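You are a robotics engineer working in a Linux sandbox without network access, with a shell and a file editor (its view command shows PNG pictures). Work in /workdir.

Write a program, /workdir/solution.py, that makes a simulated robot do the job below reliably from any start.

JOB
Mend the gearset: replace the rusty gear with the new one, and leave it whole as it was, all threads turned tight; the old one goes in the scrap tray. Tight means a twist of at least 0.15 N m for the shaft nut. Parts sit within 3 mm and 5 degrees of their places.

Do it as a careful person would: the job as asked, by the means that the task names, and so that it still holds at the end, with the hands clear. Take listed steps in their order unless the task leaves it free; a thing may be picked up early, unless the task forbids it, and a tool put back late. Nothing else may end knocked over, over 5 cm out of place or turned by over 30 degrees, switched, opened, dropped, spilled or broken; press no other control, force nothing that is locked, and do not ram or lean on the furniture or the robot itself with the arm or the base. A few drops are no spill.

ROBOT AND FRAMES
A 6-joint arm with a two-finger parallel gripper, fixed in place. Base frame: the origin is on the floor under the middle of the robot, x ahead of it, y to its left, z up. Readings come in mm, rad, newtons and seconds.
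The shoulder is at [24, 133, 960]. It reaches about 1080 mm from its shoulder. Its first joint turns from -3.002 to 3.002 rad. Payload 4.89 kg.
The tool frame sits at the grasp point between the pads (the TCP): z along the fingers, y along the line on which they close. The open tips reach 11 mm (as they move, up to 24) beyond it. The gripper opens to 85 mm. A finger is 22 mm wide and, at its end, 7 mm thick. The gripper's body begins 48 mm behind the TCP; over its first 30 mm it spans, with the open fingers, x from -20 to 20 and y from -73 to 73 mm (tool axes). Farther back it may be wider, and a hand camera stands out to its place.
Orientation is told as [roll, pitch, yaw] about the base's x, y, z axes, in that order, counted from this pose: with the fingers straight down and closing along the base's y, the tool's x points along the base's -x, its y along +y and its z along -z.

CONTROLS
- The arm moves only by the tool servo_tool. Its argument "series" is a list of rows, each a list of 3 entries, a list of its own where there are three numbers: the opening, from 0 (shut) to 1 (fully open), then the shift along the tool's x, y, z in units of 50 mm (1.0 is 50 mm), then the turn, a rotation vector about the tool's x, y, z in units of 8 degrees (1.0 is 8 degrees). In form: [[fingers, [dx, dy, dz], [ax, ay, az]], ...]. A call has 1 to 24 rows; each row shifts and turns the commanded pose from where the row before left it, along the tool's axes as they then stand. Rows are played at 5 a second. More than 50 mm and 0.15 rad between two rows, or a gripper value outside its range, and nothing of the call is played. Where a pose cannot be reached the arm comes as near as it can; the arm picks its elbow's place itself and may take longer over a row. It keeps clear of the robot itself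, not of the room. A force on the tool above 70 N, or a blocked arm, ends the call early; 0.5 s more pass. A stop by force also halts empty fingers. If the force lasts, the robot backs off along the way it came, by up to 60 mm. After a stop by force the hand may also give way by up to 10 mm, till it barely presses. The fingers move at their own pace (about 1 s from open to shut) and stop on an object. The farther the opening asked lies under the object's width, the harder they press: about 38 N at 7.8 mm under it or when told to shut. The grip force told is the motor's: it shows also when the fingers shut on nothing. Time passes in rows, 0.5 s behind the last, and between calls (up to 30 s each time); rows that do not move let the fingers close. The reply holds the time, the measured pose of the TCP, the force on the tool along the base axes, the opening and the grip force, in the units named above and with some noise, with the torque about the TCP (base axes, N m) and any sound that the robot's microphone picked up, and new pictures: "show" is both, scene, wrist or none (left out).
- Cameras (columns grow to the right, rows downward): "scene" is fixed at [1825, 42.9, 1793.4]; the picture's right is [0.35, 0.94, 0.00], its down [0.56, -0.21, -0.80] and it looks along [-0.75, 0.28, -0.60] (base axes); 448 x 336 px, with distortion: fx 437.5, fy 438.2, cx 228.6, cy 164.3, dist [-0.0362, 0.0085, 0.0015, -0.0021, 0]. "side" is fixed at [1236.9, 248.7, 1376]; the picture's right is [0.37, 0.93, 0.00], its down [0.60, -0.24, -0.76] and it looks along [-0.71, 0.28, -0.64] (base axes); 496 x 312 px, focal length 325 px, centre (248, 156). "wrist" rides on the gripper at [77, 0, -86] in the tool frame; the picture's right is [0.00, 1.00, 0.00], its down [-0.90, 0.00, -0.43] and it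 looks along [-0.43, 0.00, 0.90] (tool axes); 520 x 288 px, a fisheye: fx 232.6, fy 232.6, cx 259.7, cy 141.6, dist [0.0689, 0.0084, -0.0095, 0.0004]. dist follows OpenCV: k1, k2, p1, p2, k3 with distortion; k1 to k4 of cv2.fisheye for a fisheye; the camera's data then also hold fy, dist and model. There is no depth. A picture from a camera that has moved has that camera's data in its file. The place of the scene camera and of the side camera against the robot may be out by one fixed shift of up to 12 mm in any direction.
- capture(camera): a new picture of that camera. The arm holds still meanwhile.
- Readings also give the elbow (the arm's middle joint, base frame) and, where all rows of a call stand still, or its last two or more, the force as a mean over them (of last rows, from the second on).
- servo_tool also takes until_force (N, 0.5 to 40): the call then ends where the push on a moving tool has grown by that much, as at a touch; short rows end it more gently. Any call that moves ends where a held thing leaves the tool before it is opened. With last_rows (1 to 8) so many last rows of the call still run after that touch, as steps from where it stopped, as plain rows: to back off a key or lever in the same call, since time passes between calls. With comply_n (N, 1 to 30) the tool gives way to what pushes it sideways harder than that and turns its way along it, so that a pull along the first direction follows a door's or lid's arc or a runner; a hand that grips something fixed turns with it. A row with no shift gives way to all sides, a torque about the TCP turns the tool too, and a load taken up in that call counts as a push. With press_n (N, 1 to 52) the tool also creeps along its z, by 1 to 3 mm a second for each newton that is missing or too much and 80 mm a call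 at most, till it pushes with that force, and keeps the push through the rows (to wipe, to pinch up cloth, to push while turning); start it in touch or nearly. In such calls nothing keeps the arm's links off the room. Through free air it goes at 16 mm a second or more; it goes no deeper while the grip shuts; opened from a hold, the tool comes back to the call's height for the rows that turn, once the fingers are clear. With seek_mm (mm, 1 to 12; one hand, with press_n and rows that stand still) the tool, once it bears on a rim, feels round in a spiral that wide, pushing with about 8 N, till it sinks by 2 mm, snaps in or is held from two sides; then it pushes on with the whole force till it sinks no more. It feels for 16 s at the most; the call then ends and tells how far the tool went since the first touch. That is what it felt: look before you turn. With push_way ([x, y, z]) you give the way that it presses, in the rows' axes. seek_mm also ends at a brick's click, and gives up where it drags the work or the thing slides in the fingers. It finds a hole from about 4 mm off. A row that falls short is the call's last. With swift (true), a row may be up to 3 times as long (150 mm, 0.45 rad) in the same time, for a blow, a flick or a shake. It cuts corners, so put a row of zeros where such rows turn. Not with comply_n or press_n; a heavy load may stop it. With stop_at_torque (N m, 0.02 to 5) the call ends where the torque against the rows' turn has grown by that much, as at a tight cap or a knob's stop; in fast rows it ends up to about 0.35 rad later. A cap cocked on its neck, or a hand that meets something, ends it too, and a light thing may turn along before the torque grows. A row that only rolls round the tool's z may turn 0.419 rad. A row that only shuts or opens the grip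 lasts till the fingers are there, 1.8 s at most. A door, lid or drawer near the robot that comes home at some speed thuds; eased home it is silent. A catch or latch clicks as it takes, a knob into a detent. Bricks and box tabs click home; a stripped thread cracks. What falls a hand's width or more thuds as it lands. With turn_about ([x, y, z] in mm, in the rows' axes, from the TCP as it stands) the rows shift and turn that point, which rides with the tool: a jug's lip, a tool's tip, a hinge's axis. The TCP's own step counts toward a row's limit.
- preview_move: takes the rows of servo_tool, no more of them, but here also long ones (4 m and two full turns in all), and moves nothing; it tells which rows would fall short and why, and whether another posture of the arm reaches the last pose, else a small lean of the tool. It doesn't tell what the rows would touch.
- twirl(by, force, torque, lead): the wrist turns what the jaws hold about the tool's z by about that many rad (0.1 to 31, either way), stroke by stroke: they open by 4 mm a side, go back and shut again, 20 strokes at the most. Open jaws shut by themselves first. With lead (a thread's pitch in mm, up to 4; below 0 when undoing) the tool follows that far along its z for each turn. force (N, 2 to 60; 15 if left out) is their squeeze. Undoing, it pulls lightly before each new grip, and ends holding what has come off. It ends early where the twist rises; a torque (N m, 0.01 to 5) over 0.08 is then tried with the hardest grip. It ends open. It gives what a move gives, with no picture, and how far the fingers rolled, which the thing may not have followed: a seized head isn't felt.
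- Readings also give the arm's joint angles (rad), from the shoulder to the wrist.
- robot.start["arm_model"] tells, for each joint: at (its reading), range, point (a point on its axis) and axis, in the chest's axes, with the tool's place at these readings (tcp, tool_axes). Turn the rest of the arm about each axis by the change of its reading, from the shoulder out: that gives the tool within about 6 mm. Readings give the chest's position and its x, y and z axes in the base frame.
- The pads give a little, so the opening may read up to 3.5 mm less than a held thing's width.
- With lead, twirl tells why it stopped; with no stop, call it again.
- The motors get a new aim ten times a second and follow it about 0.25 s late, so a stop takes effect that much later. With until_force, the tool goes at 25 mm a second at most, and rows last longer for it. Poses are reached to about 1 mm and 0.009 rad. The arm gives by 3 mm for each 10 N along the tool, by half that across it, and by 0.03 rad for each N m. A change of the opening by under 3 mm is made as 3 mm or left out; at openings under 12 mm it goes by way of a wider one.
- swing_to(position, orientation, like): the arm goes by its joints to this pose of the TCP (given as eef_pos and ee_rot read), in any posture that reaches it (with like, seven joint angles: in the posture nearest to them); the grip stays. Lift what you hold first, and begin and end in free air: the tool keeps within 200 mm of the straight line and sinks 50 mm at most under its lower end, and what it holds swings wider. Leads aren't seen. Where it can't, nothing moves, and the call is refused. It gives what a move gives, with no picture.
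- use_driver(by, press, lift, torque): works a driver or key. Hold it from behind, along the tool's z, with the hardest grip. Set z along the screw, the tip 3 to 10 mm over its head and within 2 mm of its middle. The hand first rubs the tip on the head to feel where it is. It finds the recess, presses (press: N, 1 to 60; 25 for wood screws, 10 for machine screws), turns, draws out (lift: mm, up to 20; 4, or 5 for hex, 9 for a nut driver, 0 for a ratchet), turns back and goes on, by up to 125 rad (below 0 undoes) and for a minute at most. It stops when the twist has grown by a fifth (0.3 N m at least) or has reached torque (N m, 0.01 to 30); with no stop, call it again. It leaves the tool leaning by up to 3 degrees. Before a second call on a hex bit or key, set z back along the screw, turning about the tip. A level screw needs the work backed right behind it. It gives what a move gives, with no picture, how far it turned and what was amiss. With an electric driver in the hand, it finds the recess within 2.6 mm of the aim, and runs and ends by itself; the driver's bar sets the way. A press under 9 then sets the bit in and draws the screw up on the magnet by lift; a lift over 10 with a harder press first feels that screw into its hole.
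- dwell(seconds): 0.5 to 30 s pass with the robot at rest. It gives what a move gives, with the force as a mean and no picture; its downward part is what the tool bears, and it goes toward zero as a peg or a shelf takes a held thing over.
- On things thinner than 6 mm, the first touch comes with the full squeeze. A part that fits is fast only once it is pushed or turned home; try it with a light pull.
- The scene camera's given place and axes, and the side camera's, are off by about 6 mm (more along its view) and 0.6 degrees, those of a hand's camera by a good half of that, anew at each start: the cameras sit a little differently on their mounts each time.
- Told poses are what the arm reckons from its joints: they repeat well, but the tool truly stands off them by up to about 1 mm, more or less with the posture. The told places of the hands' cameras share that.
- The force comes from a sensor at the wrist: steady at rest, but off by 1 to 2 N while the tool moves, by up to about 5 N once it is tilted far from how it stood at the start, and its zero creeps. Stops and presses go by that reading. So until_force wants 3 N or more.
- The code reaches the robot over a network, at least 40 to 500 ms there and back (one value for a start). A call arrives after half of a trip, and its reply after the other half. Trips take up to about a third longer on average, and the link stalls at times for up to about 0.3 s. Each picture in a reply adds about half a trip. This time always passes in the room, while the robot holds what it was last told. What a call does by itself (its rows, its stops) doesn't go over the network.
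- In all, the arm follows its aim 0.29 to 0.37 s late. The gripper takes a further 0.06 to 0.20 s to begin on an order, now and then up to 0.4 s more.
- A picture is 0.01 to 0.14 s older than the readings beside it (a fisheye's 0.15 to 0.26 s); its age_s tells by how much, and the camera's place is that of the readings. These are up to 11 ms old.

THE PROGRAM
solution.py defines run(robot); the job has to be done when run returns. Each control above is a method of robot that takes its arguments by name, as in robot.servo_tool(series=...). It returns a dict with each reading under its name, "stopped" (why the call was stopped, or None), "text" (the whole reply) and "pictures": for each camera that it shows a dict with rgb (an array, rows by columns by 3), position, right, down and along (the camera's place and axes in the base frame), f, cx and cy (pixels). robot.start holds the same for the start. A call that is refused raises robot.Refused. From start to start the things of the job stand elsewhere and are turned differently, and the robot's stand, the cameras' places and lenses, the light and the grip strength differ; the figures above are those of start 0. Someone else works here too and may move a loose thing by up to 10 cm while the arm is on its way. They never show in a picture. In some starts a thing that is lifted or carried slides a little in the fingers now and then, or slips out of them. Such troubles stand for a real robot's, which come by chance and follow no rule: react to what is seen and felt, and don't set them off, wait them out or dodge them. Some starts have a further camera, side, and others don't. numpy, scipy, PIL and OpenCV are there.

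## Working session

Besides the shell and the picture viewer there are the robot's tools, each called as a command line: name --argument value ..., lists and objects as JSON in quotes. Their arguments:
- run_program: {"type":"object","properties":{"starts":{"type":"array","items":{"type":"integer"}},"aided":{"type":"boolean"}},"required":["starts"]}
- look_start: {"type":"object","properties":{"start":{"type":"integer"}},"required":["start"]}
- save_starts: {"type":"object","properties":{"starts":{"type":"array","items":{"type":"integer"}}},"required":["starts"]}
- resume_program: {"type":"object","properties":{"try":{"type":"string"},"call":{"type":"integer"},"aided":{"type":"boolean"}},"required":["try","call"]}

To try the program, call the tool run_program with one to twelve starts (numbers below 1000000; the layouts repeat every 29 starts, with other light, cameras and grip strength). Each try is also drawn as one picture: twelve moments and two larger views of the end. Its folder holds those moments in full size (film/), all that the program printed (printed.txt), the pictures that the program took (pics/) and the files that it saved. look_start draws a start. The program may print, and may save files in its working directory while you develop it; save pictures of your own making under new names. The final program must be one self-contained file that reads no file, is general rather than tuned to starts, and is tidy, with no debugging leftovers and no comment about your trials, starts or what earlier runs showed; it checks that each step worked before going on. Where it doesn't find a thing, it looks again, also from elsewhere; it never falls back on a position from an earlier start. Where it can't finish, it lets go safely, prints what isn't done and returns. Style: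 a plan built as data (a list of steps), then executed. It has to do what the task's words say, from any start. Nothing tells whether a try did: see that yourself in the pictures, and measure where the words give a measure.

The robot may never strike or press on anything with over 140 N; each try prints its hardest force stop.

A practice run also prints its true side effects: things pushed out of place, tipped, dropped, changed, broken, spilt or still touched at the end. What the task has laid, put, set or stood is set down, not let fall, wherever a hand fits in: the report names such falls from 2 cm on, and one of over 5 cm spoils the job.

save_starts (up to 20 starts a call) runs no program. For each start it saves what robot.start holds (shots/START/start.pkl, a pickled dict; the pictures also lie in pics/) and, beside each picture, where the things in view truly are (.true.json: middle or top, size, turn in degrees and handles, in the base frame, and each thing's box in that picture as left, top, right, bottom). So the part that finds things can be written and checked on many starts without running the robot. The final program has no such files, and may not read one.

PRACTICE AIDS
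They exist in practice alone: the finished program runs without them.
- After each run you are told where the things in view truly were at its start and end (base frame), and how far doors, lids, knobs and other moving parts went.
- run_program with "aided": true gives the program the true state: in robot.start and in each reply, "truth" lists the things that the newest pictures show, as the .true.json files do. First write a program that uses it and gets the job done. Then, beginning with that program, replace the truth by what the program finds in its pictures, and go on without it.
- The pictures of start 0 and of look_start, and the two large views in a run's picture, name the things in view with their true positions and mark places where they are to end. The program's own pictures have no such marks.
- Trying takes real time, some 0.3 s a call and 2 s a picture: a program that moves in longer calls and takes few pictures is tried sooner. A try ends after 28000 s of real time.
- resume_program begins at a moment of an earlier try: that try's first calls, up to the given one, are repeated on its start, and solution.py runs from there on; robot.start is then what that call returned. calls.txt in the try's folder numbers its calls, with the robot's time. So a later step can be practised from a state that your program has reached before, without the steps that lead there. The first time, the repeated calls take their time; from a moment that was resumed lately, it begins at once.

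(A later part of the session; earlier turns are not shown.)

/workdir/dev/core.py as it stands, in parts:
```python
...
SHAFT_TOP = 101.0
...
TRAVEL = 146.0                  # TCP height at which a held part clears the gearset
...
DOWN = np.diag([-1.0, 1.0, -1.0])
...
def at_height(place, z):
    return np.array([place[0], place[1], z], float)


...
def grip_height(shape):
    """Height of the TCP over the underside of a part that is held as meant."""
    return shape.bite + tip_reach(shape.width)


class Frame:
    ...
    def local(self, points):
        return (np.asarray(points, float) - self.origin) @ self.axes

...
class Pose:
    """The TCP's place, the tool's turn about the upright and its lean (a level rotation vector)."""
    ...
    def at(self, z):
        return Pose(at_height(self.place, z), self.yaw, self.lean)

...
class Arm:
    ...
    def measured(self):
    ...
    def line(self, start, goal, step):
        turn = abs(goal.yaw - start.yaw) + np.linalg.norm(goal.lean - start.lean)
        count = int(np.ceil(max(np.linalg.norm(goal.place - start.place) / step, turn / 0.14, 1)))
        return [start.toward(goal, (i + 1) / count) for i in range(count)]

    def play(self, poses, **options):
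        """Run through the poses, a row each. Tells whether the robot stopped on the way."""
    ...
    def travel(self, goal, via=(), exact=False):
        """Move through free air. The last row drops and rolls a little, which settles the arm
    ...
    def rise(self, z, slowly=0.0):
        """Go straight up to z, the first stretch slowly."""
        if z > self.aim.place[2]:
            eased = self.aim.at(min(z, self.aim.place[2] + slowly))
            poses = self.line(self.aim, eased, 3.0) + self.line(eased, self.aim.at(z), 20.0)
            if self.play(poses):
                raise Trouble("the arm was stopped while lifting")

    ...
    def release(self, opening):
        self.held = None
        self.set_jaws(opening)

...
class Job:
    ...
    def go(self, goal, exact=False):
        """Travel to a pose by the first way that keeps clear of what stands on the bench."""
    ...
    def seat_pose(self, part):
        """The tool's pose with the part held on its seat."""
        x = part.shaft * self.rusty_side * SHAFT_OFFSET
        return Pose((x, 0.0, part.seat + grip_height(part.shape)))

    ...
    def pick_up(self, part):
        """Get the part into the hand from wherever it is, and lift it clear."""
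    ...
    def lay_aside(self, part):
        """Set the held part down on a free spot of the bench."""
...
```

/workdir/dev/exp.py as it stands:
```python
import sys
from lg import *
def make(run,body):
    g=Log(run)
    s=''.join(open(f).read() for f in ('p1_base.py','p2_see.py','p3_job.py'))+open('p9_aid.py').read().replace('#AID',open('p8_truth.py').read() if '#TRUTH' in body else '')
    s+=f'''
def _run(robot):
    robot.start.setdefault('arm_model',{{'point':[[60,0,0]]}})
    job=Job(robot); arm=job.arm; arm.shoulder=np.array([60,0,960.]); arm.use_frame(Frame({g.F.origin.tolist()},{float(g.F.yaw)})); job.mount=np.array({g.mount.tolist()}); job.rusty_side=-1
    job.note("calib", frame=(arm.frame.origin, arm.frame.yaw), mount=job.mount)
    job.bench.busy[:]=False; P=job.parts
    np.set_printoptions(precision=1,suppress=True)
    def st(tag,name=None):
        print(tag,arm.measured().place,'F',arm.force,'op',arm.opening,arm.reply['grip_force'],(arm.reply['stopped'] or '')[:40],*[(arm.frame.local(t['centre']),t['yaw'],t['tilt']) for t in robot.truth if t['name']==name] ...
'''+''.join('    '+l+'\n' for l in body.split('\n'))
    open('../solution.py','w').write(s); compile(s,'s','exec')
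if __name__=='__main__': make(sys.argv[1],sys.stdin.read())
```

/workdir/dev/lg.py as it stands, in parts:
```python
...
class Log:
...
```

resume_program --try "011_start43" --call 130 --aided true

```text
start 43: the program ran to its end; ended at 632 s after 39 calls; force stops 0; side effects: gc second pinion is still touched; picture: runs/013_start43/film.png
truly, at the start (base frame, mm): small silver gear middle [817.0, 18.0, 753.0], turned -45.0 degrees; new gear middle [667.0, 104.0, 728.0], turned -113.0 degrees; brass synchro ring middle [781.0, 53.0, 767.0], turned -45.0 degrees; large black gear middle [817.0, 18.0, 781.0], turned -45.0 degrees; small black gear middle [781.0, 53.0, 781.0], turned -45.0 degrees; ball bearing middle [781.0, 53.0, 795.0], turned -45.0 degrees; ball bearing middle [817.0, 18.0, 795.0], turned -45.0 degrees; bridge plate middle [799.0, 35.0, 805.0], turned -45.0 degrees; shaft nut middle [781.0, 53.0, 816.0], turned -45.0 degrees; shaft nut middle [817.0, 18.0, 816.0], turned -45.0 degrees; rusty gear middle [781.0, 53.0, 753.0], turned -45.0 degrees; scrap top [927.0, -118.0, 724.0], turned -41.0 degrees; gearset leaflet middle [898.0, 219.0, 853.0], turned -39.0 degrees
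truly, at the end (base frame, mm): small silver gear middle [817.0, 18.0, 753.0], turned -45.0 degrees; new gear middle [667.0, 104.0, 728.0], turned -113.0 degrees; brass synchro ring middle [781.0, 53.0, 767.0], turned -45.0 degrees; large black gear middle [817.0, 18.0, 781.0], turned -45.0 degrees; small black gear middle [782.0, 53.0, 795.0], turned -45.0 degrees; ball bearing middle [782.0, 53.0, 809.0], turned -45.0 degrees; ball bearing middle [817.0, 17.0, 795.0], turned -45.0 degrees; bridge plate middle [632.0, 1.0, 725.0], turned -45.0 degrees; shaft nut middle [683.0, -81.0, 726.0], turned 129.0 degrees; shaft nut middle [751.0, -82.0, 726.0], turned 133.0 degrees; rusty gear middle [781.0, 53.0, 753.0], turned -45.0 degrees; scrap top [927.0, -118.0, 724.0], turned -41.0 degrees; gearset leaflet middle [898.0, 219.0, 853.0], turned -39.0 degrees; scrap tray middle [927.0, -118.0, 735.0], turned -41.0 degrees
, 74.6]), -45.0, 0)
    T [0.03, -0.13, 0.03] [  3.3  -0.2 -45. ]
rx -0.06 [-23.9   1.3  99.3] F [ 0.4 -0.5 -1.2] op 34.8 39.9  (array([-24.3,   0.4,  82.6]), -45.0, 4) (array([25.9, -0.2, 74.6]), -45.0, 0)
    T [0.09, 0.02, 0.01] [ -3.5   0.  -45. ]
rx 0 [-24.   -0.1  99.7] F [-0.1  0.1 -0.5] op 34.8 39.0  (array([-25. ,  -0.3,  83.6]), -45.0, 0) (array([25.9, -0.2, 74.6]), -45.0, 0)
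    T [0.02, -0.02, 0.03] [ -0.1  -0.2 -45. ]
--- rock about y
pre [-24.   -0.3  95.7] F [  0.1   0.  -10.4] op 34.8 39.5 
ry 0.03 [-23.6  -0.2  96.1] F [  0.3  -0.9 -11. ] op 34.8 39.6  (array([-25. ,  -0.3,  78.6]), -45.0, 1) (array([25.9, -0.2, 74.6]), -45.0, 0)
    T [-0.03, -0.19, 0.03] [ -0.2   2.1 -45. ]
ry -0.03 [-25.    0.4  99.8] F [-0.1 -0.7 -1.9] op 34.8 39.5  (array([-25. ,  -0.3,  82.6]), -45.0, 2) (array([25.9, -0.2, 74.6]), -45.0, 0)
    T [0.01, -0.05, 0.03] [ -0.1  -1.3 -45. ]
ry 0.06 [-23.4   0.1  99.5] F [-0.7 -1.   0.1] op 34.8 39.4  (array([-25. ,  -0.3,  82.6]), -45.0, 3) (array([25.9, -0.2, 74.6]), -45.0, 0)
    T [0.0, -0.17, 0.03] [  0.1   3.6 -45. ]
ry -0.06 [-25.3   0.1  99.7] F [-0.3 -0.8 -1.2] op 34.8 39.6  (array([-24.3,   0.4,  82.6]), -45.0, 4) (array([25.9, -0.2, 74.6]), -45.0, 0)
    T [0.03, -0.1, 0.02] [ -0.2  -3.1 -45. ]
ry 0 [-23.8  -0.1  99.5] F [-0.9 -0.9 -0.9] op 34.8 39.8  (array([-24.3,   0.4,  82.6]), -45.0, 0) (array([25.9, -0.2, 74.6]), -45.0, 0)
    T [0.02, -0.21, 0.03] [ -0.2   0.1 -45.1]
--- gear
grip [-24.3  -0.3  77.3] F [-0.4 -0.2  0.3] op 42.8 40.0 
pull [-24.3  -0.4  78.1] F [-0.5 -0.2 -1.1] op 42.8 39.6  (array([-25. ,  -0.3,  61.6]), -45.0, 0)
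pull [-24.2  -0.1  79.7] F [-0.2 -0.2 -1.1] op 42.8 39.9  (array([-25. ,  -0.3,  62.6]), -45.0, 0)
pull [-24.3  -0.3  81.2] F [-0.5 -0.1 -1.1] op 42.8 39.7  (array([-25. ,  -0.3,  64.6]), -45.0, 0)
pull [-24.3  -0.2  82.6] F [-0.5 -0.1 -1.9] op 42.8 39.6  (array([-25. ,  -0.3,  65.6]), -45.0, 0)
pull [-24.3  -0.3  82.8] F [-0.4 -0.1 -5.3] op 42.8 39.4  (array([-25. ,  -0.3,  65.6]), -45.0, 0)
pull [-24.3  -0.2  83.1] F [-0.4 -0.4 -8.6] op 42.8 39.9  (array([-25. ,  -0.3,  66.6]), -45.0, 0)
pull [-23.8   0.1  87.2] F [-0.8 -1.  -2.2] op 42.8 39.8  (array([-24.3,   0.4,  70.6]), -45.0, 0)
pull [-24.   -0.   88.4] F [-0.4 -0.8 -2.3] op 42.8 40.2  (array([-24.3,   0.4,  71.6]), -45.0, 0)
pull [-24.    0.1  90.3] F [-0.2 -0.6 -2.2] op 42.8 40.2  (array([-24.3,   0.4,  73.6]), -45.0, 0)
pull [-23.9   0.1  91.5] F [-0.2 -0.8 -2.1] op 42.8 39.3  (array([-24.3,   0.4,  74.6]), -45.0, 0)
```

```bash
cd /workdir && head -24 runs/013_start43/printed.txt | sed 's/(array(\[25.9.*//'
```

```text
--- twist
pre [-24.1  -0.2  94.9] F [  0.1  -0.1 -10.4] op 34.8 31.7  (array([-25. ,  -0.3,  74.6]), -45.0, 0) 
tw 0.1 [-24.   -0.1  95.5] F [ -1.   -0.7 -11.1] op 34.8 32.2  (array([-24.3,   0.4,  75.6]), -40.0, 0) 
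    T [-0.06, -0.1, -0.06] [ -0.2   0.1 -39.7]
tw 0.3 [-24.    0.1  96.4] F [-1.3 -0.7 -7.8] op 34.8 32.2  (array([-24.3,   0.4,  76.6]), -28.0, 0) 
    T [0.03, -0.11, -0.1] [ -0.2   0.1 -28.5]
tw -0.3 [-24.   -0.1  98.3] F [-1.  -0.9 -3.5] op 34.8 31.8  (array([-24.3,   0.4,  77.6]), -62.0, 1) 
    T [0.04, -0.13, 0.09] [ -0.4  -0.2 -62.3]
tw 0.3 [-24.    0.3  99. ] F [-0.7  0.1 -0.3] op 34.8 31.9  (array([-24.3,   0.4,  78.6]), -28.0, 0) 
    T [-0.06, -0.06, -0.06] [  0.    0.1 -28.3]
tw 0 [-24.3  -0.6  98.8] F [-0.8 -0.4 -0.3] op 34.8 31.1  (array([-25. ,  -0.3,  78.6]), -45.0, 0) 
    T [-0.02, -0.13, 0.12] [ -0.2  -0.1 -45. ]
--- rock about x
pre [-23.8  -0.  100.6] F [-0.1 -0.2 -7.2] op 34.8 40.1 
rx 0.03 [-24.   -0.7  99.6] F [-0.3 -0.4 -0.6] op 34.8 39.4  (array([-25. ,  -0.3,  83.6]), -45.0, 1) 
    T [0.05, -0.13, 0.02] [  1.5  -0.2 -45. ]
rx -0.03 [-24.    0.9  99.6] F [-0.3 -0.6 -1. ] op 34.8 39.7  (array([-24.3,   0.4,  82.6]), -45.0, 2) 
    T [-0.02, -0.06, 0.03] [ -1.8   0.2 -45. ]
rx 0.06 [-24.   -0.9 100.2] F [-0.5 -0.5 -0.5] op 34.8 39.4  (array([-24.3,   0.4,  83.6]), -45.0, 3) 
    T [0.03, -0.13, 0.03] [  3.3  -0.2 -45. ]
rx -0.06 [-23.9   1.3  99.3] F [ 0.4 -0.5 -1.2] op 34.8 39.9  (array([-24.3,   0.4,  82.6]), -45.0, 4) 
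    T [0.09, 0.02, 0.01] [ -3.5   0.  -45. ]
rx 0 [-24.   -0.1  99.7] F [-0.1  0.1 -0.5] op 34.8 39.0  (array([-25. ,  -0.3,  83.6]), -45.0, 0) 
    T [0.02, -0.02, 0.03] [ -0.1  -0.2 -45. ]
```

```bash
cd /workdir/dev && python3 exp.py 011_start43 <<'E'
#TRUTH
Job.check=lambda s,*a: None
arm.release(49); arm.rise(TRAVEL)
for n,p in (('bridge plate',(632,1,720)),('first nut',(683,-81,720)),('second nut',(751,-82,720))):
    P[n].on_shaft=False; P[n].place=arm.frame.local(p)
def trial(part,offs,**k):
    pose=job.seat_pose(part); top=SHAFT_TOP+grip_height(part.shape)+6; out=[]
    for o in offs:
        arm.travel(Pose(at_height(pose.place+[*o,0],top)),exact=True)
        arm.play(arm.line(arm.aim,arm.aim.at(pose.place[2]-3),2.0),**k); arm.play([arm.aim]*3)
        m=arm.measured().place-pose.place
        print(part.name[:6],o,'end',m,'F',arm.force,'op',arm.opening)
        arm.aim=arm.measured(); arm.rise(top,slowly=20)
b=P['bridge plate']; job.pick_up(b); job.go(job.seat_pose(b).at(TRAVEL))
trial(b,[(0,0),(1,0),(2,0),(3,0),(-1,0),(-2,0),(-3,0),(0,1),(0,2),(0,-1),(0,-2)],until_force=8)
print('comply'); trial(b,[(1.5,0),(-1.5,0),(0,1.5)],until_force=8,comply_n=2)
job.lay_aside(b)
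n=P['first nut']; job.pick_up(n); job.go(job.seat_pose(n).at(TRAVEL))
trial(n,[(0,0),(1,0),(2,0),(3,0),(4,0),(-1,0),(-2,0),(-3,0),(-4,0),(0,1),(0,2),(0,3),(0,-2)],until_force=8)
job.lay_aside(n)
E
```

```text
(no output)
```

resume_program --try "011_start43" --call 130 --aided true

```text
start 43: the program ran to its end; ended at 965 s after 217 calls; force stops 0; side effects: gc plate on the floor; picture: runs/014_start43/film.png
truly, at the start (base frame, mm): small silver gear middle [817.0, 18.0, 753.0], turned -45.0 degrees; new gear middle [667.0, 104.0, 728.0], turned -113.0 degrees; brass synchro ring middle [781.0, 53.0, 767.0], turned -45.0 degrees; large black gear middle [817.0, 18.0, 781.0], turned -45.0 degrees; small black gear middle [781.0, 53.0, 781.0], turned -45.0 degrees; ball bearing middle [781.0, 53.0, 795.0], turned -45.0 degrees; ball bearing middle [817.0, 18.0, 795.0], turned -45.0 degrees; bridge plate middle [799.0, 35.0, 805.0], turned -45.0 degrees; shaft nut middle [781.0, 53.0, 816.0], turned -45.0 degrees; shaft nut middle [817.0, 18.0, 816.0], turned -45.0 degrees; rusty gear middle [781.0, 53.0, 753.0], turned -45.0 degrees; scrap top [927.0, -118.0, 724.0], turned -41.0 degrees; gearset leaflet middle [898.0, 219.0, 853.0], turned -39.0 degrees
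truly, at the end (base frame, mm): small silver gear middle [817.0, 18.0, 753.0], turned -45.0 degrees; new gear middle [667.0, 104.0, 728.0], turned -113.0 degrees; brass synchro ring middle [781.0, 53.0, 767.0], turned -45.0 degrees; large black gear middle [817.0, 17.0, 781.0], turned -45.0 degrees; small black gear middle [781.0, 53.0, 781.0], turned -45.0 degrees; ball bearing middle [781.0, 53.0, 795.0], turned -45.0 degrees; ball bearing middle [817.0, 17.0, 795.0], turned -45.0 degrees; bridge plate middle [671.0, -214.0, 5.0], turned -65.0 degrees; shaft nut middle [542.0, 54.0, 726.0], turned 165.0 degrees; shaft nut middle [751.0, -82.0, 726.0], turned 133.0 degrees; rusty gear middle [781.0, 53.0, 753.0], turned -45.0 degrees; scrap top [927.0, -118.0, 724.0], turned -41.0 degrees; gearset leaflet middle [898.0, 219.0, 853.0], turned -39.0 degrees; scrap tray middle [927.0, -118.0, 735.0], turned -41.0 degrees
solution.py:612: RuntimeWarning: overflow encountered in multiply
  return cv2.distanceTransform((~blocked).astype(np.uint8), cv2.DIST_L2, 5) * self.CELL
bridge (0, 0) end [ 0.2 -0.   0.4] F [-0.7 -1.1  4.3] op 22.0
bridge (1, 0) end [1.3 0.5 0.4] F [-0.5 -0.8  5. ] op 22.0
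bridge (2, 0) end [1.8 0.1 0.6] F [-1.7 -1.4  3.9] op 22.0
bridge (3, 0) end [ 2.   0.  15.3] F [-4.1 -2.  -1.3] op 22.0
bridge (-1, 0) end [-0.4  0.   0.5] F [-0.5 -0.1 -0. ] op 22.0
bridge (-2, 0) end [-0.7 -0.3  0.4] F [ 1.8 -1.2  0.5] op 22.0
bridge (-3, 0) end [-2.1 -0.5 17.2] F [ 2.8 -0.4  0.5] op 22.0
bridge (0, 1) end [0.3 0.9 0.3] F [ 0.  -0.4 -0.1] op 22.0
bridge (0, 2) end [-0.   1.2  0.5] F [-0.  -3.7  1.1] op 22.0
bridge (0, -1) end [ 0.4 -0.7  0.3] F [-0.8  0.1  0.2] op 22.0
bridge (0, -2) end [ 0.6 -1.5  0.5] F [-0.  -0.3  0.2] op 22.0
comply
bridge (1.5, 0) end [ 1.8 -0.1  0.3] F [-0.8 -1.   3.5] op 22.0
bridge (-1.5, 0) end [-0.2  0.2  0.2] F [-0.1 -0.9  5. ] op 22.0
bridge (0, 1.5) end [0.6 1.1 0.3] F [-0.9 -2.   3.9] op 22.0
first  (0, 0) end [ 0.4 -0.   8.2] F [-0.1 -1.   0.3] op 19.6
first  (1, 0) end [ 1.  -0.1  8.3] F [ 0.1 -0.9  0.3] op 19.6
first  (2, 0) end [ 2.1 -0.1  8.7] F [-0.1 -0.2  0.1] op 19.6
first  (3, 0) end [ 3.9 -0.2  9.6] F [ 0.2 -0.5  0.1] op 17.2
first  (4, 0) end [ 4.6 -0.3  9.7] F [-0.6 -1.2  0. ] op 17.2
first  (-1, 0) end [-1.2 -0.1 10.8] F [-0.1 -0.7  0.2] op 17.2
first  (-2, 0) end [-2.7  0.1 10.6] F [-0.4 -0.8 -0. ] op 17.2
first  (-3, 0) end [-2.9 -0.1 10.6] F [-0.2 -0.2 -0.1] op 17.2
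first  (-4, 0) end [-4.1 -0.5 10.5] F [-0.2 -1.2  0.2] op 17.2
first  (0, 1) end [-0.4  0.6 10.4] F [-0.3 -0.   0.1] op 17.2
first  (0, 2) end [ 0.2  2.5 10.6] F [ 0.1 -0.3  0.1] op 16.8
first  (0, 3) end [-0.   2.8 10.5] F [-0.3 -0.4  0.1] op 16.8
first  (0, -2) end [-0.4 -2.2 10.5] F [-0.  -0.6 -0. ] op 16.8
```

```bash
cd /workdir && head -22 runs/014_start43/printed.txt
```

```text
solution.py:612: RuntimeWarning: overflow encountered in multiply
  return cv2.distanceTransform((~blocked).astype(np.uint8), cv2.DIST_L2, 5) * self.CELL
bridge (0, 0) end [ 0.2 -0.   0.4] F [-0.7 -1.1  4.3] op 22.0
bridge (1, 0) end [1.3 0.5 0.4] F [-0.5 -0.8  5. ] op 22.0
bridge (2, 0) end [1.8 0.1 0.6] F [-1.7 -1.4  3.9] op 22.0
bridge (3, 0) end [ 2.   0.  15.3] F [-4.1 -2.  -1.3] op 22.0
bridge (-1, 0) end [-0.4  0.   0.5] F [-0.5 -0.1 -0. ] op 22.0
bridge (-2, 0) end [-0.7 -0.3  0.4] F [ 1.8 -1.2  0.5] op 22.0
bridge (-3, 0) end [-2.1 -0.5 17.2] F [ 2.8 -0.4  0.5] op 22.0
bridge (0, 1) end [0.3 0.9 0.3] F [ 0.  -0.4 -0.1] op 22.0
bridge (0, 2) end [-0.   1.2  0.5] F [-0.  -3.7  1.1] op 22.0
bridge (0, -1) end [ 0.4 -0.7  0.3] F [-0.8  0.1  0.2] op 22.0
bridge (0, -2) end [ 0.6 -1.5  0.5] F [-0.  -0.3  0.2] op 22.0
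comply
bridge (1.5, 0) end [ 1.8 -0.1  0.3] F [-0.8 -1.   3.5] op 22.0
bridge (-1.5, 0) end [-0.2  0.2  0.2] F [-0.1 -0.9  5. ] op 22.0
bridge (0, 1.5) end [0.6 1.1 0.3] F [-0.9 -2.   3.9] op 22.0
first  (0, 0) end [ 0.4 -0.   8.2] F [-0.1 -1.   0.3] op 19.6
first  (1, 0) end [ 1.  -0.1  8.3] F [ 0.1 -0.9  0.3] op 19.6
first  (2, 0) end [ 2.1 -0.1  8.7] F [-0.1 -0.2  0.1] op 19.6
first  (3, 0) end [ 3.9 -0.2  9.6] F [ 0.2 -0.5  0.1] op 17.2
first  (4, 0) end [ 4.6 -0.3  9.7] F [-0.6 -1.2  0. ] op 17.2
```

```bash
cd /workdir/dev && python3 - <<'E'
from lg import *
np.set_printoptions(precision=2,suppress=True)
g=Log('011_start43')
def meas(r): return np.array(r['eef_pos']),Rotation.from_euler('xyz',r['ee_rot']).as_matrix()@DOWN
p,R=meas(g.calls[0][4])
for n in range(1,803):
    _,_,f,k,r=g.calls[n]
    if f=='capture': continue
    mp,mR=meas(r)
    if f=='servo_tool':
        for w,d,a in k['series']:
            p=p+R@np.array(d)*50; R=R@Rotation.from_rotvec(np.array(a)*np.radians(8)).as_matrix()
    if n<40 or 330<n<398: print(n,f[:5],len(k.get('series',[])),'U' if k.get('until_force') else ' ',mp-p,np.degrees(Rotation.from_matrix(mR@R.T).as_rotvec()),(r['stopped'] or '')[-110:])
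    if f!='servo_tool': p,R=mp,mR
    elif r['stopped']:
        p=at_height(p,mp[2])
        if 'measured one' in r['stopped']: p,R=mp,mR
    if n==329: p=mp
E
```

```text
1 servo 3   [ 0.   0.1 -0.2] [0. 0. 0.] 
2 servo 9   [-0.01  0.09 -1.  ] [ 0.    0.16 -0.19] 
5 servo 7   [-0.83 -0.25 -0.63] [-0.08  0.08 -0.1 ] 
7 servo 5   [-0.8  -0.18 -0.83] [-0.16  0.16  0.1 ] 
9 servo 7   [-0.44 -0.05 -0.73] [0.28 0.04 0.14] 
11 servo 15   [-0.2  -0.16 -0.83] [0.08 0.24 0.1 ] 
13 servo 5   [-0.45 -0.1  -0.51] [ 0.16 -0.08 -0.1 ] 
15 servo 15   [-0.27 -0.38 -0.83] [0.12 0.28 0.08] 
17 servo 15   [-0.16 -0.12  0.18] [-0.16 -0.16 -0.04] 
18 servo 24 U [-0.26 -0.42 18.94] [-0.16 -0.16 -0.04] l changed by as much as was asked; the commanded pose now lies on the row's line, as far along as the tool got
19 servo 3   [-0.36 -0.42  0.1 ] [-0.16 -0.16 -0.04] 
20 servo 3   [-0.41 -0.46 -0.2 ] [-0.16 -0.16 -0.04] 
21 servo 4   [-0.21 -0.46 -0.3 ] [-0.2  -0.12  0.08] 
22 servo 3   [-0.21 -0.46 -0.3 ] [-0.2  -0.12  0.08] 
23 servo 2   [-0.21 -0.46 -0.6 ] [-0.2  -0.12  0.08] 
24 servo 15   [0.3  0.08 0.2 ] [-0.08  0.16  0.08] 
26 servo 7   [ 0.4   0.26 -0.62] [-0.08 -0.    0.08] 
28 servo 10   [ 0.27  0.2  -0.14] [-0.2  -0.04 -0.03] 
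30 servo 7   [ 0.21  0.03 -0.36] [-0.2  -0.04 -0.02] 
32 servo 15   [-0.04 -0.81 -0.69] [-0.12  0.04  0.04] 
34 servo 6   [-0.07 -0.26 -0.92] [-0.12  0.04 -0.18] 
36 servo 7   [ 0.21  0.22 -0.15] [-0.2  -0.04 -0.12] 
38 servo 15   [ 0.08 -0.18  0.29] [ 0.08  0.24 -0.13] 
39 servo 4   [-0.26  0.04 -0.52] [-0.08  0.24 -0.02] 
331 servo 2   [ 0.   0.  -0.4] [-0.06  0.31  0.36] 
332 servo 11   [-0.79 -0.56 -0.27] [-0.1  -0.14  0.3 ] 
334 servo 2   [-0.89 -0.55 -0.47] [-0.1  -0.14  0.3 ] 
335 servo 5   [-1.42 -0.69 -0.65] [-0.31 -0.16  0.54] 
336 servo 4   [-1.22 -0.68 -0.35] [-0.01 -0.06  0.44] 
337 servo 4   [-1.12 -0.78 -0.35] [-0.1  -0.14  0.11] 
338 servo 2   [-1.12 -0.78 -0.35] [-0.1  -0.14  0.11] 
340 servo 5 U [-1.09 -1.35 -0.29] [-0.01 -0.06  0.11] 
341 servo 2   [-1.09 -1.35 -0.39] [-0.1  -0.14  0.11] 
343 servo 7 U [-0.84 -1.49  0.11] [-0.01 -0.06  0.11] 
344 servo 2   [-0.84 -1.49  0.21] [-0.1  -0.14  0.11] 
345 servo 3   [-0.84 -1.49  0.21] [-0.1  -0.14  0.11] 
346 servo 2   [-0.84 -1.49  0.21] [-0.01 -0.06  0.11] 
348 servo 10   [-1.02 -1.18 -0.45] [-0.09  0.03  0.11] 
349 servo 2   [-0.92 -1.18 -0.55] [-0.1  -0.14  0.11] 
351 servo 8   [-0.75 -0.35  0.11] [-0.06  0.07  0.1 ] 
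352 servo 4   [-0.48 -0.13  0.21] [0.06 0.27 0.27] 
353 servo 4   [-0.41 -0.01  0.11] [-0.14 -0.1   0.32] 
354 servo 4   [-0.54 -0.09  0.61] [-0.1   0.11  0.43] 
355 servo 2   [-0.54  0.01  0.61] [-0.1   0.11  0.43] 
357 servo 2 U [-0.47 -0.41  0.17] [-0.1   0.11  0.43] 
358 servo 14 U [-0.92 -0.66  0.57] [-0.1   0.11  0.43] 
359 servo 20 U [-0.33 -0.67  5.77] [-0.1   0.11  0.43] l changed by as much as was asked; the commanded pose now lies on the row's line, as far along as the tool got
360 servo 3   [-0.33 -0.67  0.1 ] [-0.1   0.11  0.43] 
361 servo 2   [-0.33 -0.67  0.2 ] [-0.1   0.11  0.43] 
363 servo 3   [-0.93 -0.77 -0.1 ] [-0.1   0.11  0.43] 
364 servo 7   [-1.45  0.2  -0.2 ] [-0.14  0.07  0.43] 
365 servo 2   [-1.55  0.3  -0.4 ] [-0.1   0.11  0.43] 
367 servo 7   [-1.43 -0.76 -0.87] [-0.18 -0.22  0.3 ] 
369 servo 2   [-1.44 -0.46 -0.77] [-0.18 -0.22  0.3 ] 
370 servo 5   [-1.47 -0.39 -0.08] [ 0.02 -0.01  0.18] 
371 servo 4   [-0.96 -0.79 -0.88] [-0.26 -0.05  0.29] 
372 servo 4   [-2.07 -0.69 -0.28] [-0.18  0.03  0.17] 
373 servo 4   [-2.07 -0.79 -0.78] [-0.1   0.11  0.16] 
374 servo 2   [-2.07 -0.89 -0.78] [-0.1   0.11  0.16] 
376 servo 6 U [-1.75 -1.16 -0.48] [-0.1   0.11  0.16] 
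377 servo 2   [-1.75 -1.16 -0.38] [-0.1   0.11  0.16] 
379 servo 6 U [-1.39 -1.1   0.12] [-0.1   0.11  0.16] 
380 servo 2   [-1.49 -1.    0.12] [-0.1   0.11  0.16] 
381 servo 3   [-1.49 -1.1   0.22] [-0.1   0.11  0.16] 
382 servo 2   [-1.49 -1.1   0.22] [-0.1   0.11  0.16] 
384 servo 10   [-2.16 -1.08 -1.08] [-0.1   0.11  0.16] 
385 servo 2   [-2.16 -0.98 -0.28] [-0.1   0.11  0.16] 
387 servo 12   [-0.45 -0.24  0.49] [-0.43 -0.14  0.15] 
388 servo 4   [-1.38  0.17 -0.21] [-0.27 -0.3   0.15] 
389 servo 4   [-1.11 -0.01  0.5 ] [-0.26 -0.14  0.31] 
390 servo 4   [-1.04 -0.2   0.09] [-0.26  0.03  0.19] 
391 servo 2   [-1.04 -0.2   0.19] [-0.26  0.03  0.19] 
393 servo 2 U [-0.85 -0.16  0.59] [-0.26  0.03  0.19] 
394 servo 14 U [-0.96  0.31  0.89] [-0.26  0.03  0.19] 
395 servo 15 U [-0.28 -1.49 30.09] [-0.63 -0.34  0.19] l changed by as much as was asked; the commanded pose now lies on the row's line, as far along as the tool got
396 servo 3   [-0.18 -1.49  0.2 ] [-0.27 -0.3   0.07] 
397 servo 2   [-0.18 -1.49  0.2 ] [-0.27 -0.3   0.07] 
```

```bash
cd /workdir/dev; ls -la; cat build.sh; wc -l p*.py; cat p1_base.py
```

```text
total 152
drwxr-xr-x 2 agent agent  4096 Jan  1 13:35 .
drwxr-xr-x 9 agent agent  4096 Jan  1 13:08 ..
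-rwxr-xr-x 1 agent agent   489 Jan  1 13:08 build.sh
-rw-r--r-- 1 agent agent  2903 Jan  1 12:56 calib.py
-rw-r--r-- 1 agent agent  2134 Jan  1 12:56 cam.py
-rw-r--r-- 1 agent agent  1815 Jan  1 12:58 coarse.py
-rw-r--r-- 1 agent agent 47925 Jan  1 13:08 core.py
-rw-r--r-- 1 agent agent  1115 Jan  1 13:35 exp.py
-rw-r--r-- 1 agent agent  3426 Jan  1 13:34 lg.py
-rw-r--r-- 1 agent agent  1027 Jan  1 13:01 map1.py
-rw-r--r-- 1 agent agent  1728 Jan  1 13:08 map2.py
-rw-r--r-- 1 agent agent 12486 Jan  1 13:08 p1_base.py
-rw-r--r-- 1 agent agent 16695 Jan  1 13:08 p2_see.py
-rw-r--r-- 1 agent agent 18744 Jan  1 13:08 p3_job.py
-rw-r--r-- 1 agent agent  2261 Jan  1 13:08 p8_truth.py
-rw-r--r-- 1 agent agent  1385 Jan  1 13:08 p9_aid.py
#!/bin/bash
cd /workdir/dev
case $1 in
 aided) python3 - <<'P'
s=''.join(open(f).read() for f in ('p1_base.py','p2_see.py','p3_job.py'))
open('../solution.py','w').write(s+open('p9_aid.py').read().replace('#AID',open('p8_truth.py').read()))
P
;;
 spy) cat p1_base.py p2_see.py p3_job.py p9_aid.py > ../solution.py;;
 final) cat p1_base.py p2_see.py p3_job.py > ../solution.py;;
esac
cat p1_base.py p2_see.py p3_job.py > core.py
python3 -m py_compile ../solution.py && wc -l ../solution.py
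  324 p1_base.py
  340 p2_see.py
  429 p3_job.py
   39 p8_truth.py
   36 p9_aid.py
 1168 total
"""Mend the gearset: strip it down to the rusty gear, swap that gear, and build it up again.

Lengths are in mm, angles in rad. After the survey every place is told in the gearset's frame:
the origin lies on the bench under the middle of the base plate, x runs along the line of the
shafts, y away from the robot and z up.
"""
from collections import namedtuple
from dataclasses import dataclass

import cv2
import numpy as np
from scipy import ndimage, optimize
from scipy.spatial.transform import Rotation

# ---------------------------------------------------------------------------------------------
# The job
# ---------------------------------------------------------------------------------------------

# width: between the jaws; radius: of the whole outline; bite: fingertips above the underside;
# fold: how many times a turn the outline repeats (0 for a round part).
Shape = namedtuple("Shape", "kind colour width radius height bore bite fold")
NUT = Shape("nut", "brass", 19.5, 11.0, 13.0, 5.0, 3.6, 6)
BRIDGE = Shape("bridge", "blue", 22.0, 40.0, 9.0, 5.7, 2.0, 2)
BEARING = Shape("bearing", "red", 35.0, 17.5, 12.0, 8.7, 2.5, 0)
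RING = Shape("ring", "brass", 42.0, 21.0, 12.0, 8.7, 2.5, 0)
SMALL_GEAR = Shape("gear", "black", 43.0, 21.5, 16.0, 8.7, 2.5, 20)
LARGE_GEAR = Shape("gear", "black", 55.0, 27.5, 16.0, 8.7, 2.5, 26)
RUSTY_GEAR = Shape("gear", "rust", 57.0, 28.5, 16.0, 8.7, 8.5, 28)
NEW_GEAR = Shape("gear", "steel", 56.5, 28.5, 16.0, 8.7, 8.5, 28)

# name, shape, shaft (1: the rusty gear's, -1: the other, 0: both), height of its seat
PARTS = [
    ("first nut", NUT, 1, 90.0),
    ("second nut", NUT, -1, 90.0),
    ("bridge plate", BRIDGE, 0, 81.0),
    ("first bearing", BEARING, 1, 69.0),
    ("second bearing", BEARING, -1, 69.0),
    ("small black gear", SMALL_GEAR, 1, 53.0),
    ("large black gear", LARGE_GEAR, -1, 53.0),
    ("synchro ring", RING, 1, 41.0),
    ("rusty gear", RUSTY_GEAR, 1, 25.0),
    ("new gear", NEW_GEAR, 1, 25.0),
]

PLAN = [
    ("survey", None),
    ("take_off", "first nut"),
    ("take_off", "second nut"),
    ("take_off", "bridge plate"),
    ("take_off", "first bearing"),
    ("take_off", "second bearing"),
    ("take_off", "small black gear"),
    ("take_off", "large black gear"),
    ("take_off", "synchro ring"),
    ("scrap", "rusty gear"),
    ("put_on", "new gear"),
    ("put_on", "synchro ring"),
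    ("put_on", "large black gear"),
    ("put_on", "small black gear"),
    ("put_on", "second bearing"),
    ("put_on", "first bearing"),
    ("put_on", "bridge plate"),
    ("screw_on", "second nut"),
    ("screw_on", "first nut"),
    ("tighten", "second nut"),
    ("tighten", "first nut"),
    ("withdraw", None),
]

PLATE = (99.1, 64.15, 3.5)      # half length, half width, thickness
SHAFT_OFFSET = 25.0
SHAFT_TOP = 101.0
STACK_TOP = 103.0
PITCH = 1.5
NUT_TORQUE = 0.4
TRAY = (65.0, 55.0, 30.0)       # half length, half width, height
TRAY_FLOOR = 4.0
USUAL_BENCH = 720.0             # first guess only: the height is then measured and felt

TRAVEL = 146.0                  # TCP height at which a held part clears the gearset
HIGH = 320.0                    # TCP height that clears everything on the bench
CAMERA = np.array([77.0, 0.0, -86.0])
DOWN = np.diag([-1.0, 1.0, -1.0])
FULL = 85.0
QUARTER = np.pi / 2


class Trouble(Exception):
    """A step went wrong in a way that another go may mend."""


class Slipped(Trouble):
    """The held part is no longer between the fingers."""


class Unfinished(Exception):
    """The job cannot go on."""


@dataclass(eq=False)
class Part:
    name: str
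    shape: Shape
    shaft: int
    seat: float
    on_shaft: bool = True
    place: np.ndarray = None    # middle of the underside, where it was last seen lying loose
    turn: float = 0.0


def rot_z(angle):
    c, s = np.cos(angle), np.sin(angle)
    return np.array([[c, -s, 0.0], [s, c, 0.0], [0.0, 0.0, 1.0]])


def wrap(angle, period=2 * np.pi):
    return (angle + period / 2) % period - period / 2


def at_height(place, z):
    return np.array([place[0], place[1], z], float)


def apart(a, b):
    return float(np.hypot(a[0] - b[0], a[1] - b[1]))


def tip_reach(opening):
    """How far the fingertips stand beyond the TCP."""
    return float(np.interp(opening, (0, 20, 34, 42, 55, 65, 85),
                           (24.2, 24.4, 23.3, 22.4, 20.1, 17.7, 11.0)))


def grip_height(shape):
    """Height of the TCP over the underside of a part that is held as meant."""
    return shape.bite + tip_reach(shape.width)


class Frame:
    """An upright frame, given in the robot's base frame."""

    def __init__(self, origin=(0.0, 0.0, 0.0), yaw=0.0):
        self.origin, self.yaw, self.axes = np.array(origin, float), yaw, rot_z(yaw)

    def local(self, points):
        return (np.asarray(points, float) - self.origin) @ self.axes

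    def base(self, points):
        return self.origin + np.asarray(points, float) @ self.axes.T


class Pose:
    """The TCP's place, the tool's turn about the upright and its lean (a level rotation vector)."""

    def __init__(self, place, yaw=0.0, lean=(0.0, 0.0)):
        self.place, self.yaw, self.lean = np.array(place, float), float(yaw), np.array(lean, float)
        self.axes = Rotation.from_rotvec([*self.lean, 0.0]).as_matrix() @ rot_z(self.yaw) @ DOWN

    def at(self, z):
        return Pose(at_height(self.place, z), self.yaw, self.lean)

    def toward(self, other, share):
        return Pose(self.place + share * (other.place - self.place),
                    self.yaw + share * (other.yaw - self.yaw),
                    self.lean + share * (other.lean - self.lean))


def camera_pose(place, yaw):
    """The upright tool pose that puts the wrist camera at this place."""
    return Pose(np.asarray(place, float) - rot_z(yaw) @ DOWN @ CAMERA, yaw)


# ---------------------------------------------------------------------------------------------
# The arm
# ---------------------------------------------------------------------------------------------

class Arm:
    """Moves in absolute poses, on top of the robot's relative rows."""

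    UPPER_AND_FOREARM = 795.0
    SIDE_OFFSET = 133.3
    WRIST_OFFSET = 99.7
    HAND_LENGTH = 242.0
    WRIST_TURN = 2.85

    def __init__(self, robot):
        self.robot = robot
        self.reply = robot.start
        self.shoulder = np.add(robot.start["chest position"], robot.start["arm_model"]["point"][0])
        self.jaws = min(FULL, robot.start["opening"])
        self.held = None
        self.use_frame(Frame())

    def use_frame(self, frame):
        self.frame = frame
        self.aim = self.measured()

    @property
    def opening(self):
        return self.reply["opening"]

    @property
    def height(self):
        return self.reply["eef_pos"][2] - self.frame.origin[2]

    @property
    def force(self):
        return np.array(self.reply.get("mean force", self.reply["force"])) @ self.frame.axes

    def measured(self):
        axes = self.frame.axes.T @ Rotation.from_euler("xyz", self.reply["ee_rot"]).as_matrix()
        lean = np.cross([0.0, 0.0, 1.0], axes[:, 2])
        lean /= np.sinc(np.arccos(np.clip(axes[2, 2], -1, 1)) / np.pi)
        level = Rotation.from_rotvec(-lean).as_matrix() @ axes
        joints = self.reply["joint angles"]
        rough = joints[0] - joints[-1] - self.frame.yaw
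        yaw = rough + wrap(np.arctan2(level[1, 0], level[0, 0]) - rough)
        return Pose(self.frame.local(self.reply["eef_pos"]), yaw, lean[:2])

    def outward(self, place):
        """The level direction from the shoulder to a place."""
        way = at_height(place - self.frame.local(self.shoulder), 0.0)
        return way / np.linalg.norm(way)

    def reaches(self, pose):
        wrist = self.frame.base(pose.place - self.HAND_LENGTH * pose.axes[:, 2]) - self.shoulder
        far = np.hypot(wrist[0], wrist[1])
        if far < 300:
            return False
        out = np.sqrt(far ** 2 - self.SIDE_OFFSET ** 2) - self.WRIST_OFFSET
        first_joint = np.arctan2(wrist[1], wrist[0]) - np.arcsin(self.SIDE_OFFSET / far)
        return (np.hypot(out, wrist[2]) < self.UPPER_AND_FOREARM
                and abs(first_joint - self.frame.yaw - pose.yaw) < self.WRIST_TURN)

    def line(self, start, goal, step):
        turn = abs(goal.yaw - start.yaw) + np.linalg.norm(goal.lean - start.lean)
        count = int(np.ceil(max(np.linalg.norm(goal.place - start.place) / step, turn / 0.14, 1)))
        return [start.toward(goal, (i + 1) / count) for i in range(count)]

    def play(self, poses, **options):
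        """Run through the poses, a row each. Tells whether the robot stopped on the way."""
        for first in range(0, len(poses), 24):
            rows = []
            for pose in poses[first:first + 24]:
                shift = (pose.place - self.aim.place) @ self.aim.axes / 50.0
                turn = Rotation.from_matrix(self.aim.axes.T @ pose.axes).as_rotvec() / np.radians(8)
                rows.append([self.jaws / FULL, shift.round(7).tolist(), turn.round(7).tolist()])
                self.aim = pose
            self.reply = self.robot.servo_tool(series=rows, show="none", **options)
            stopped = bool(self.reply["stopped"])
            if stopped or "out of reach" in self.reply["text"]:
                self.aim = Pose(self.measured().place, self.aim.yaw, self.aim.lean)
            self.check_grip()
            if stopped:
                return True
        return False

    def check_grip(self):
        if self.held is not None and self.opening < self.held.shape.width - 4.5:
            name, self.held = self.held.name, None
            raise Slipped(f"the {name} left the fingers")

    def travel(self, goal, via=(), exact=False):
        """Move through free air. The last row drops and rolls a little, which settles the arm
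        on its aim, so that the measured pose can stand for the aim afterwards."""
        for _ in range(4):
            roll = np.copysign(0.03, goal.yaw - self.aim.yaw)
            near = Pose(goal.place + [0.0, 0.0, 4.0], goal.yaw - roll, goal.lean)
            stops = [self.aim, *via, near]
            step = 45.0 if self.held is None else 25.0
            poses = [pose for a, b in zip(stops, stops[1:]) for pose in self.line(a, b, step)]
            stopped = self.play(poses + [goal] * 3)
            self.aim, via = self.measured(), ()
            if stopped:
                raise Trouble("the arm was stopped on its way")
            off = apart(self.aim.place, goal.place)
            askew = np.linalg.norm(self.aim.lean - goal.lean) + abs(self.aim.yaw - goal.yaw) / 3
            if (off < 0.25 and askew < 0.004) if exact else (off < 3.0 and askew < 0.02):
                return
        if off > 3.0 or askew > 0.03:
            raise Trouble("the arm did not get where it was sent")

    def lower(self, z, force=5.0, step=4.0):
        """Go straight down to z, or till something is touched. Tells whether something was."""
        return self.play(self.line(self.aim, self.aim.at(z), step), until_force=force)

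    def rise(self, z, slowly=0.0):
        """Go straight up to z, the first stretch slowly."""
        if z > self.aim.place[2]:
            eased = self.aim.at(min(z, self.aim.place[2] + slowly))
            poses = self.line(self.aim, eased, 3.0) + self.line(eased, self.aim.at(z), 20.0)
            if self.play(poses):
                raise Trouble("the arm was stopped while lifting")

    def set_jaws(self, opening):
        self.jaws = float(np.clip(opening, 0.0, FULL))
        self.play([self.aim] * 3)

    def grip(self, part):
        """Close on the part. Tells whether something of its width is between the jaws."""
        self.set_jaws(part.shape.width - 9.0)
        if abs(self.opening - part.shape.width) < 2.0:
            self.held = part
        return self.held is part

    def release(self, opening):
        self.held = None
        self.set_jaws(opening)

    def press(self, force):
        self.play([self.aim] * 14, press_n=force)
        self.aim = Pose(self.measured().place, self.aim.yaw, self.aim.lean)

    def twirl(self, **options):
        """Turn a nut, and tell why the turning ended."""
        self.held = None
        self.reply = self.robot.twirl(force=30, **options)
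        self.aim = self.measured()
        self.jaws = min(FULL, self.opening)
        return self.reply["stopped"] or ""

    def picture(self, camera="wrist"):
        return self.robot.capture(camera=camera)["pictures"][camera]
```

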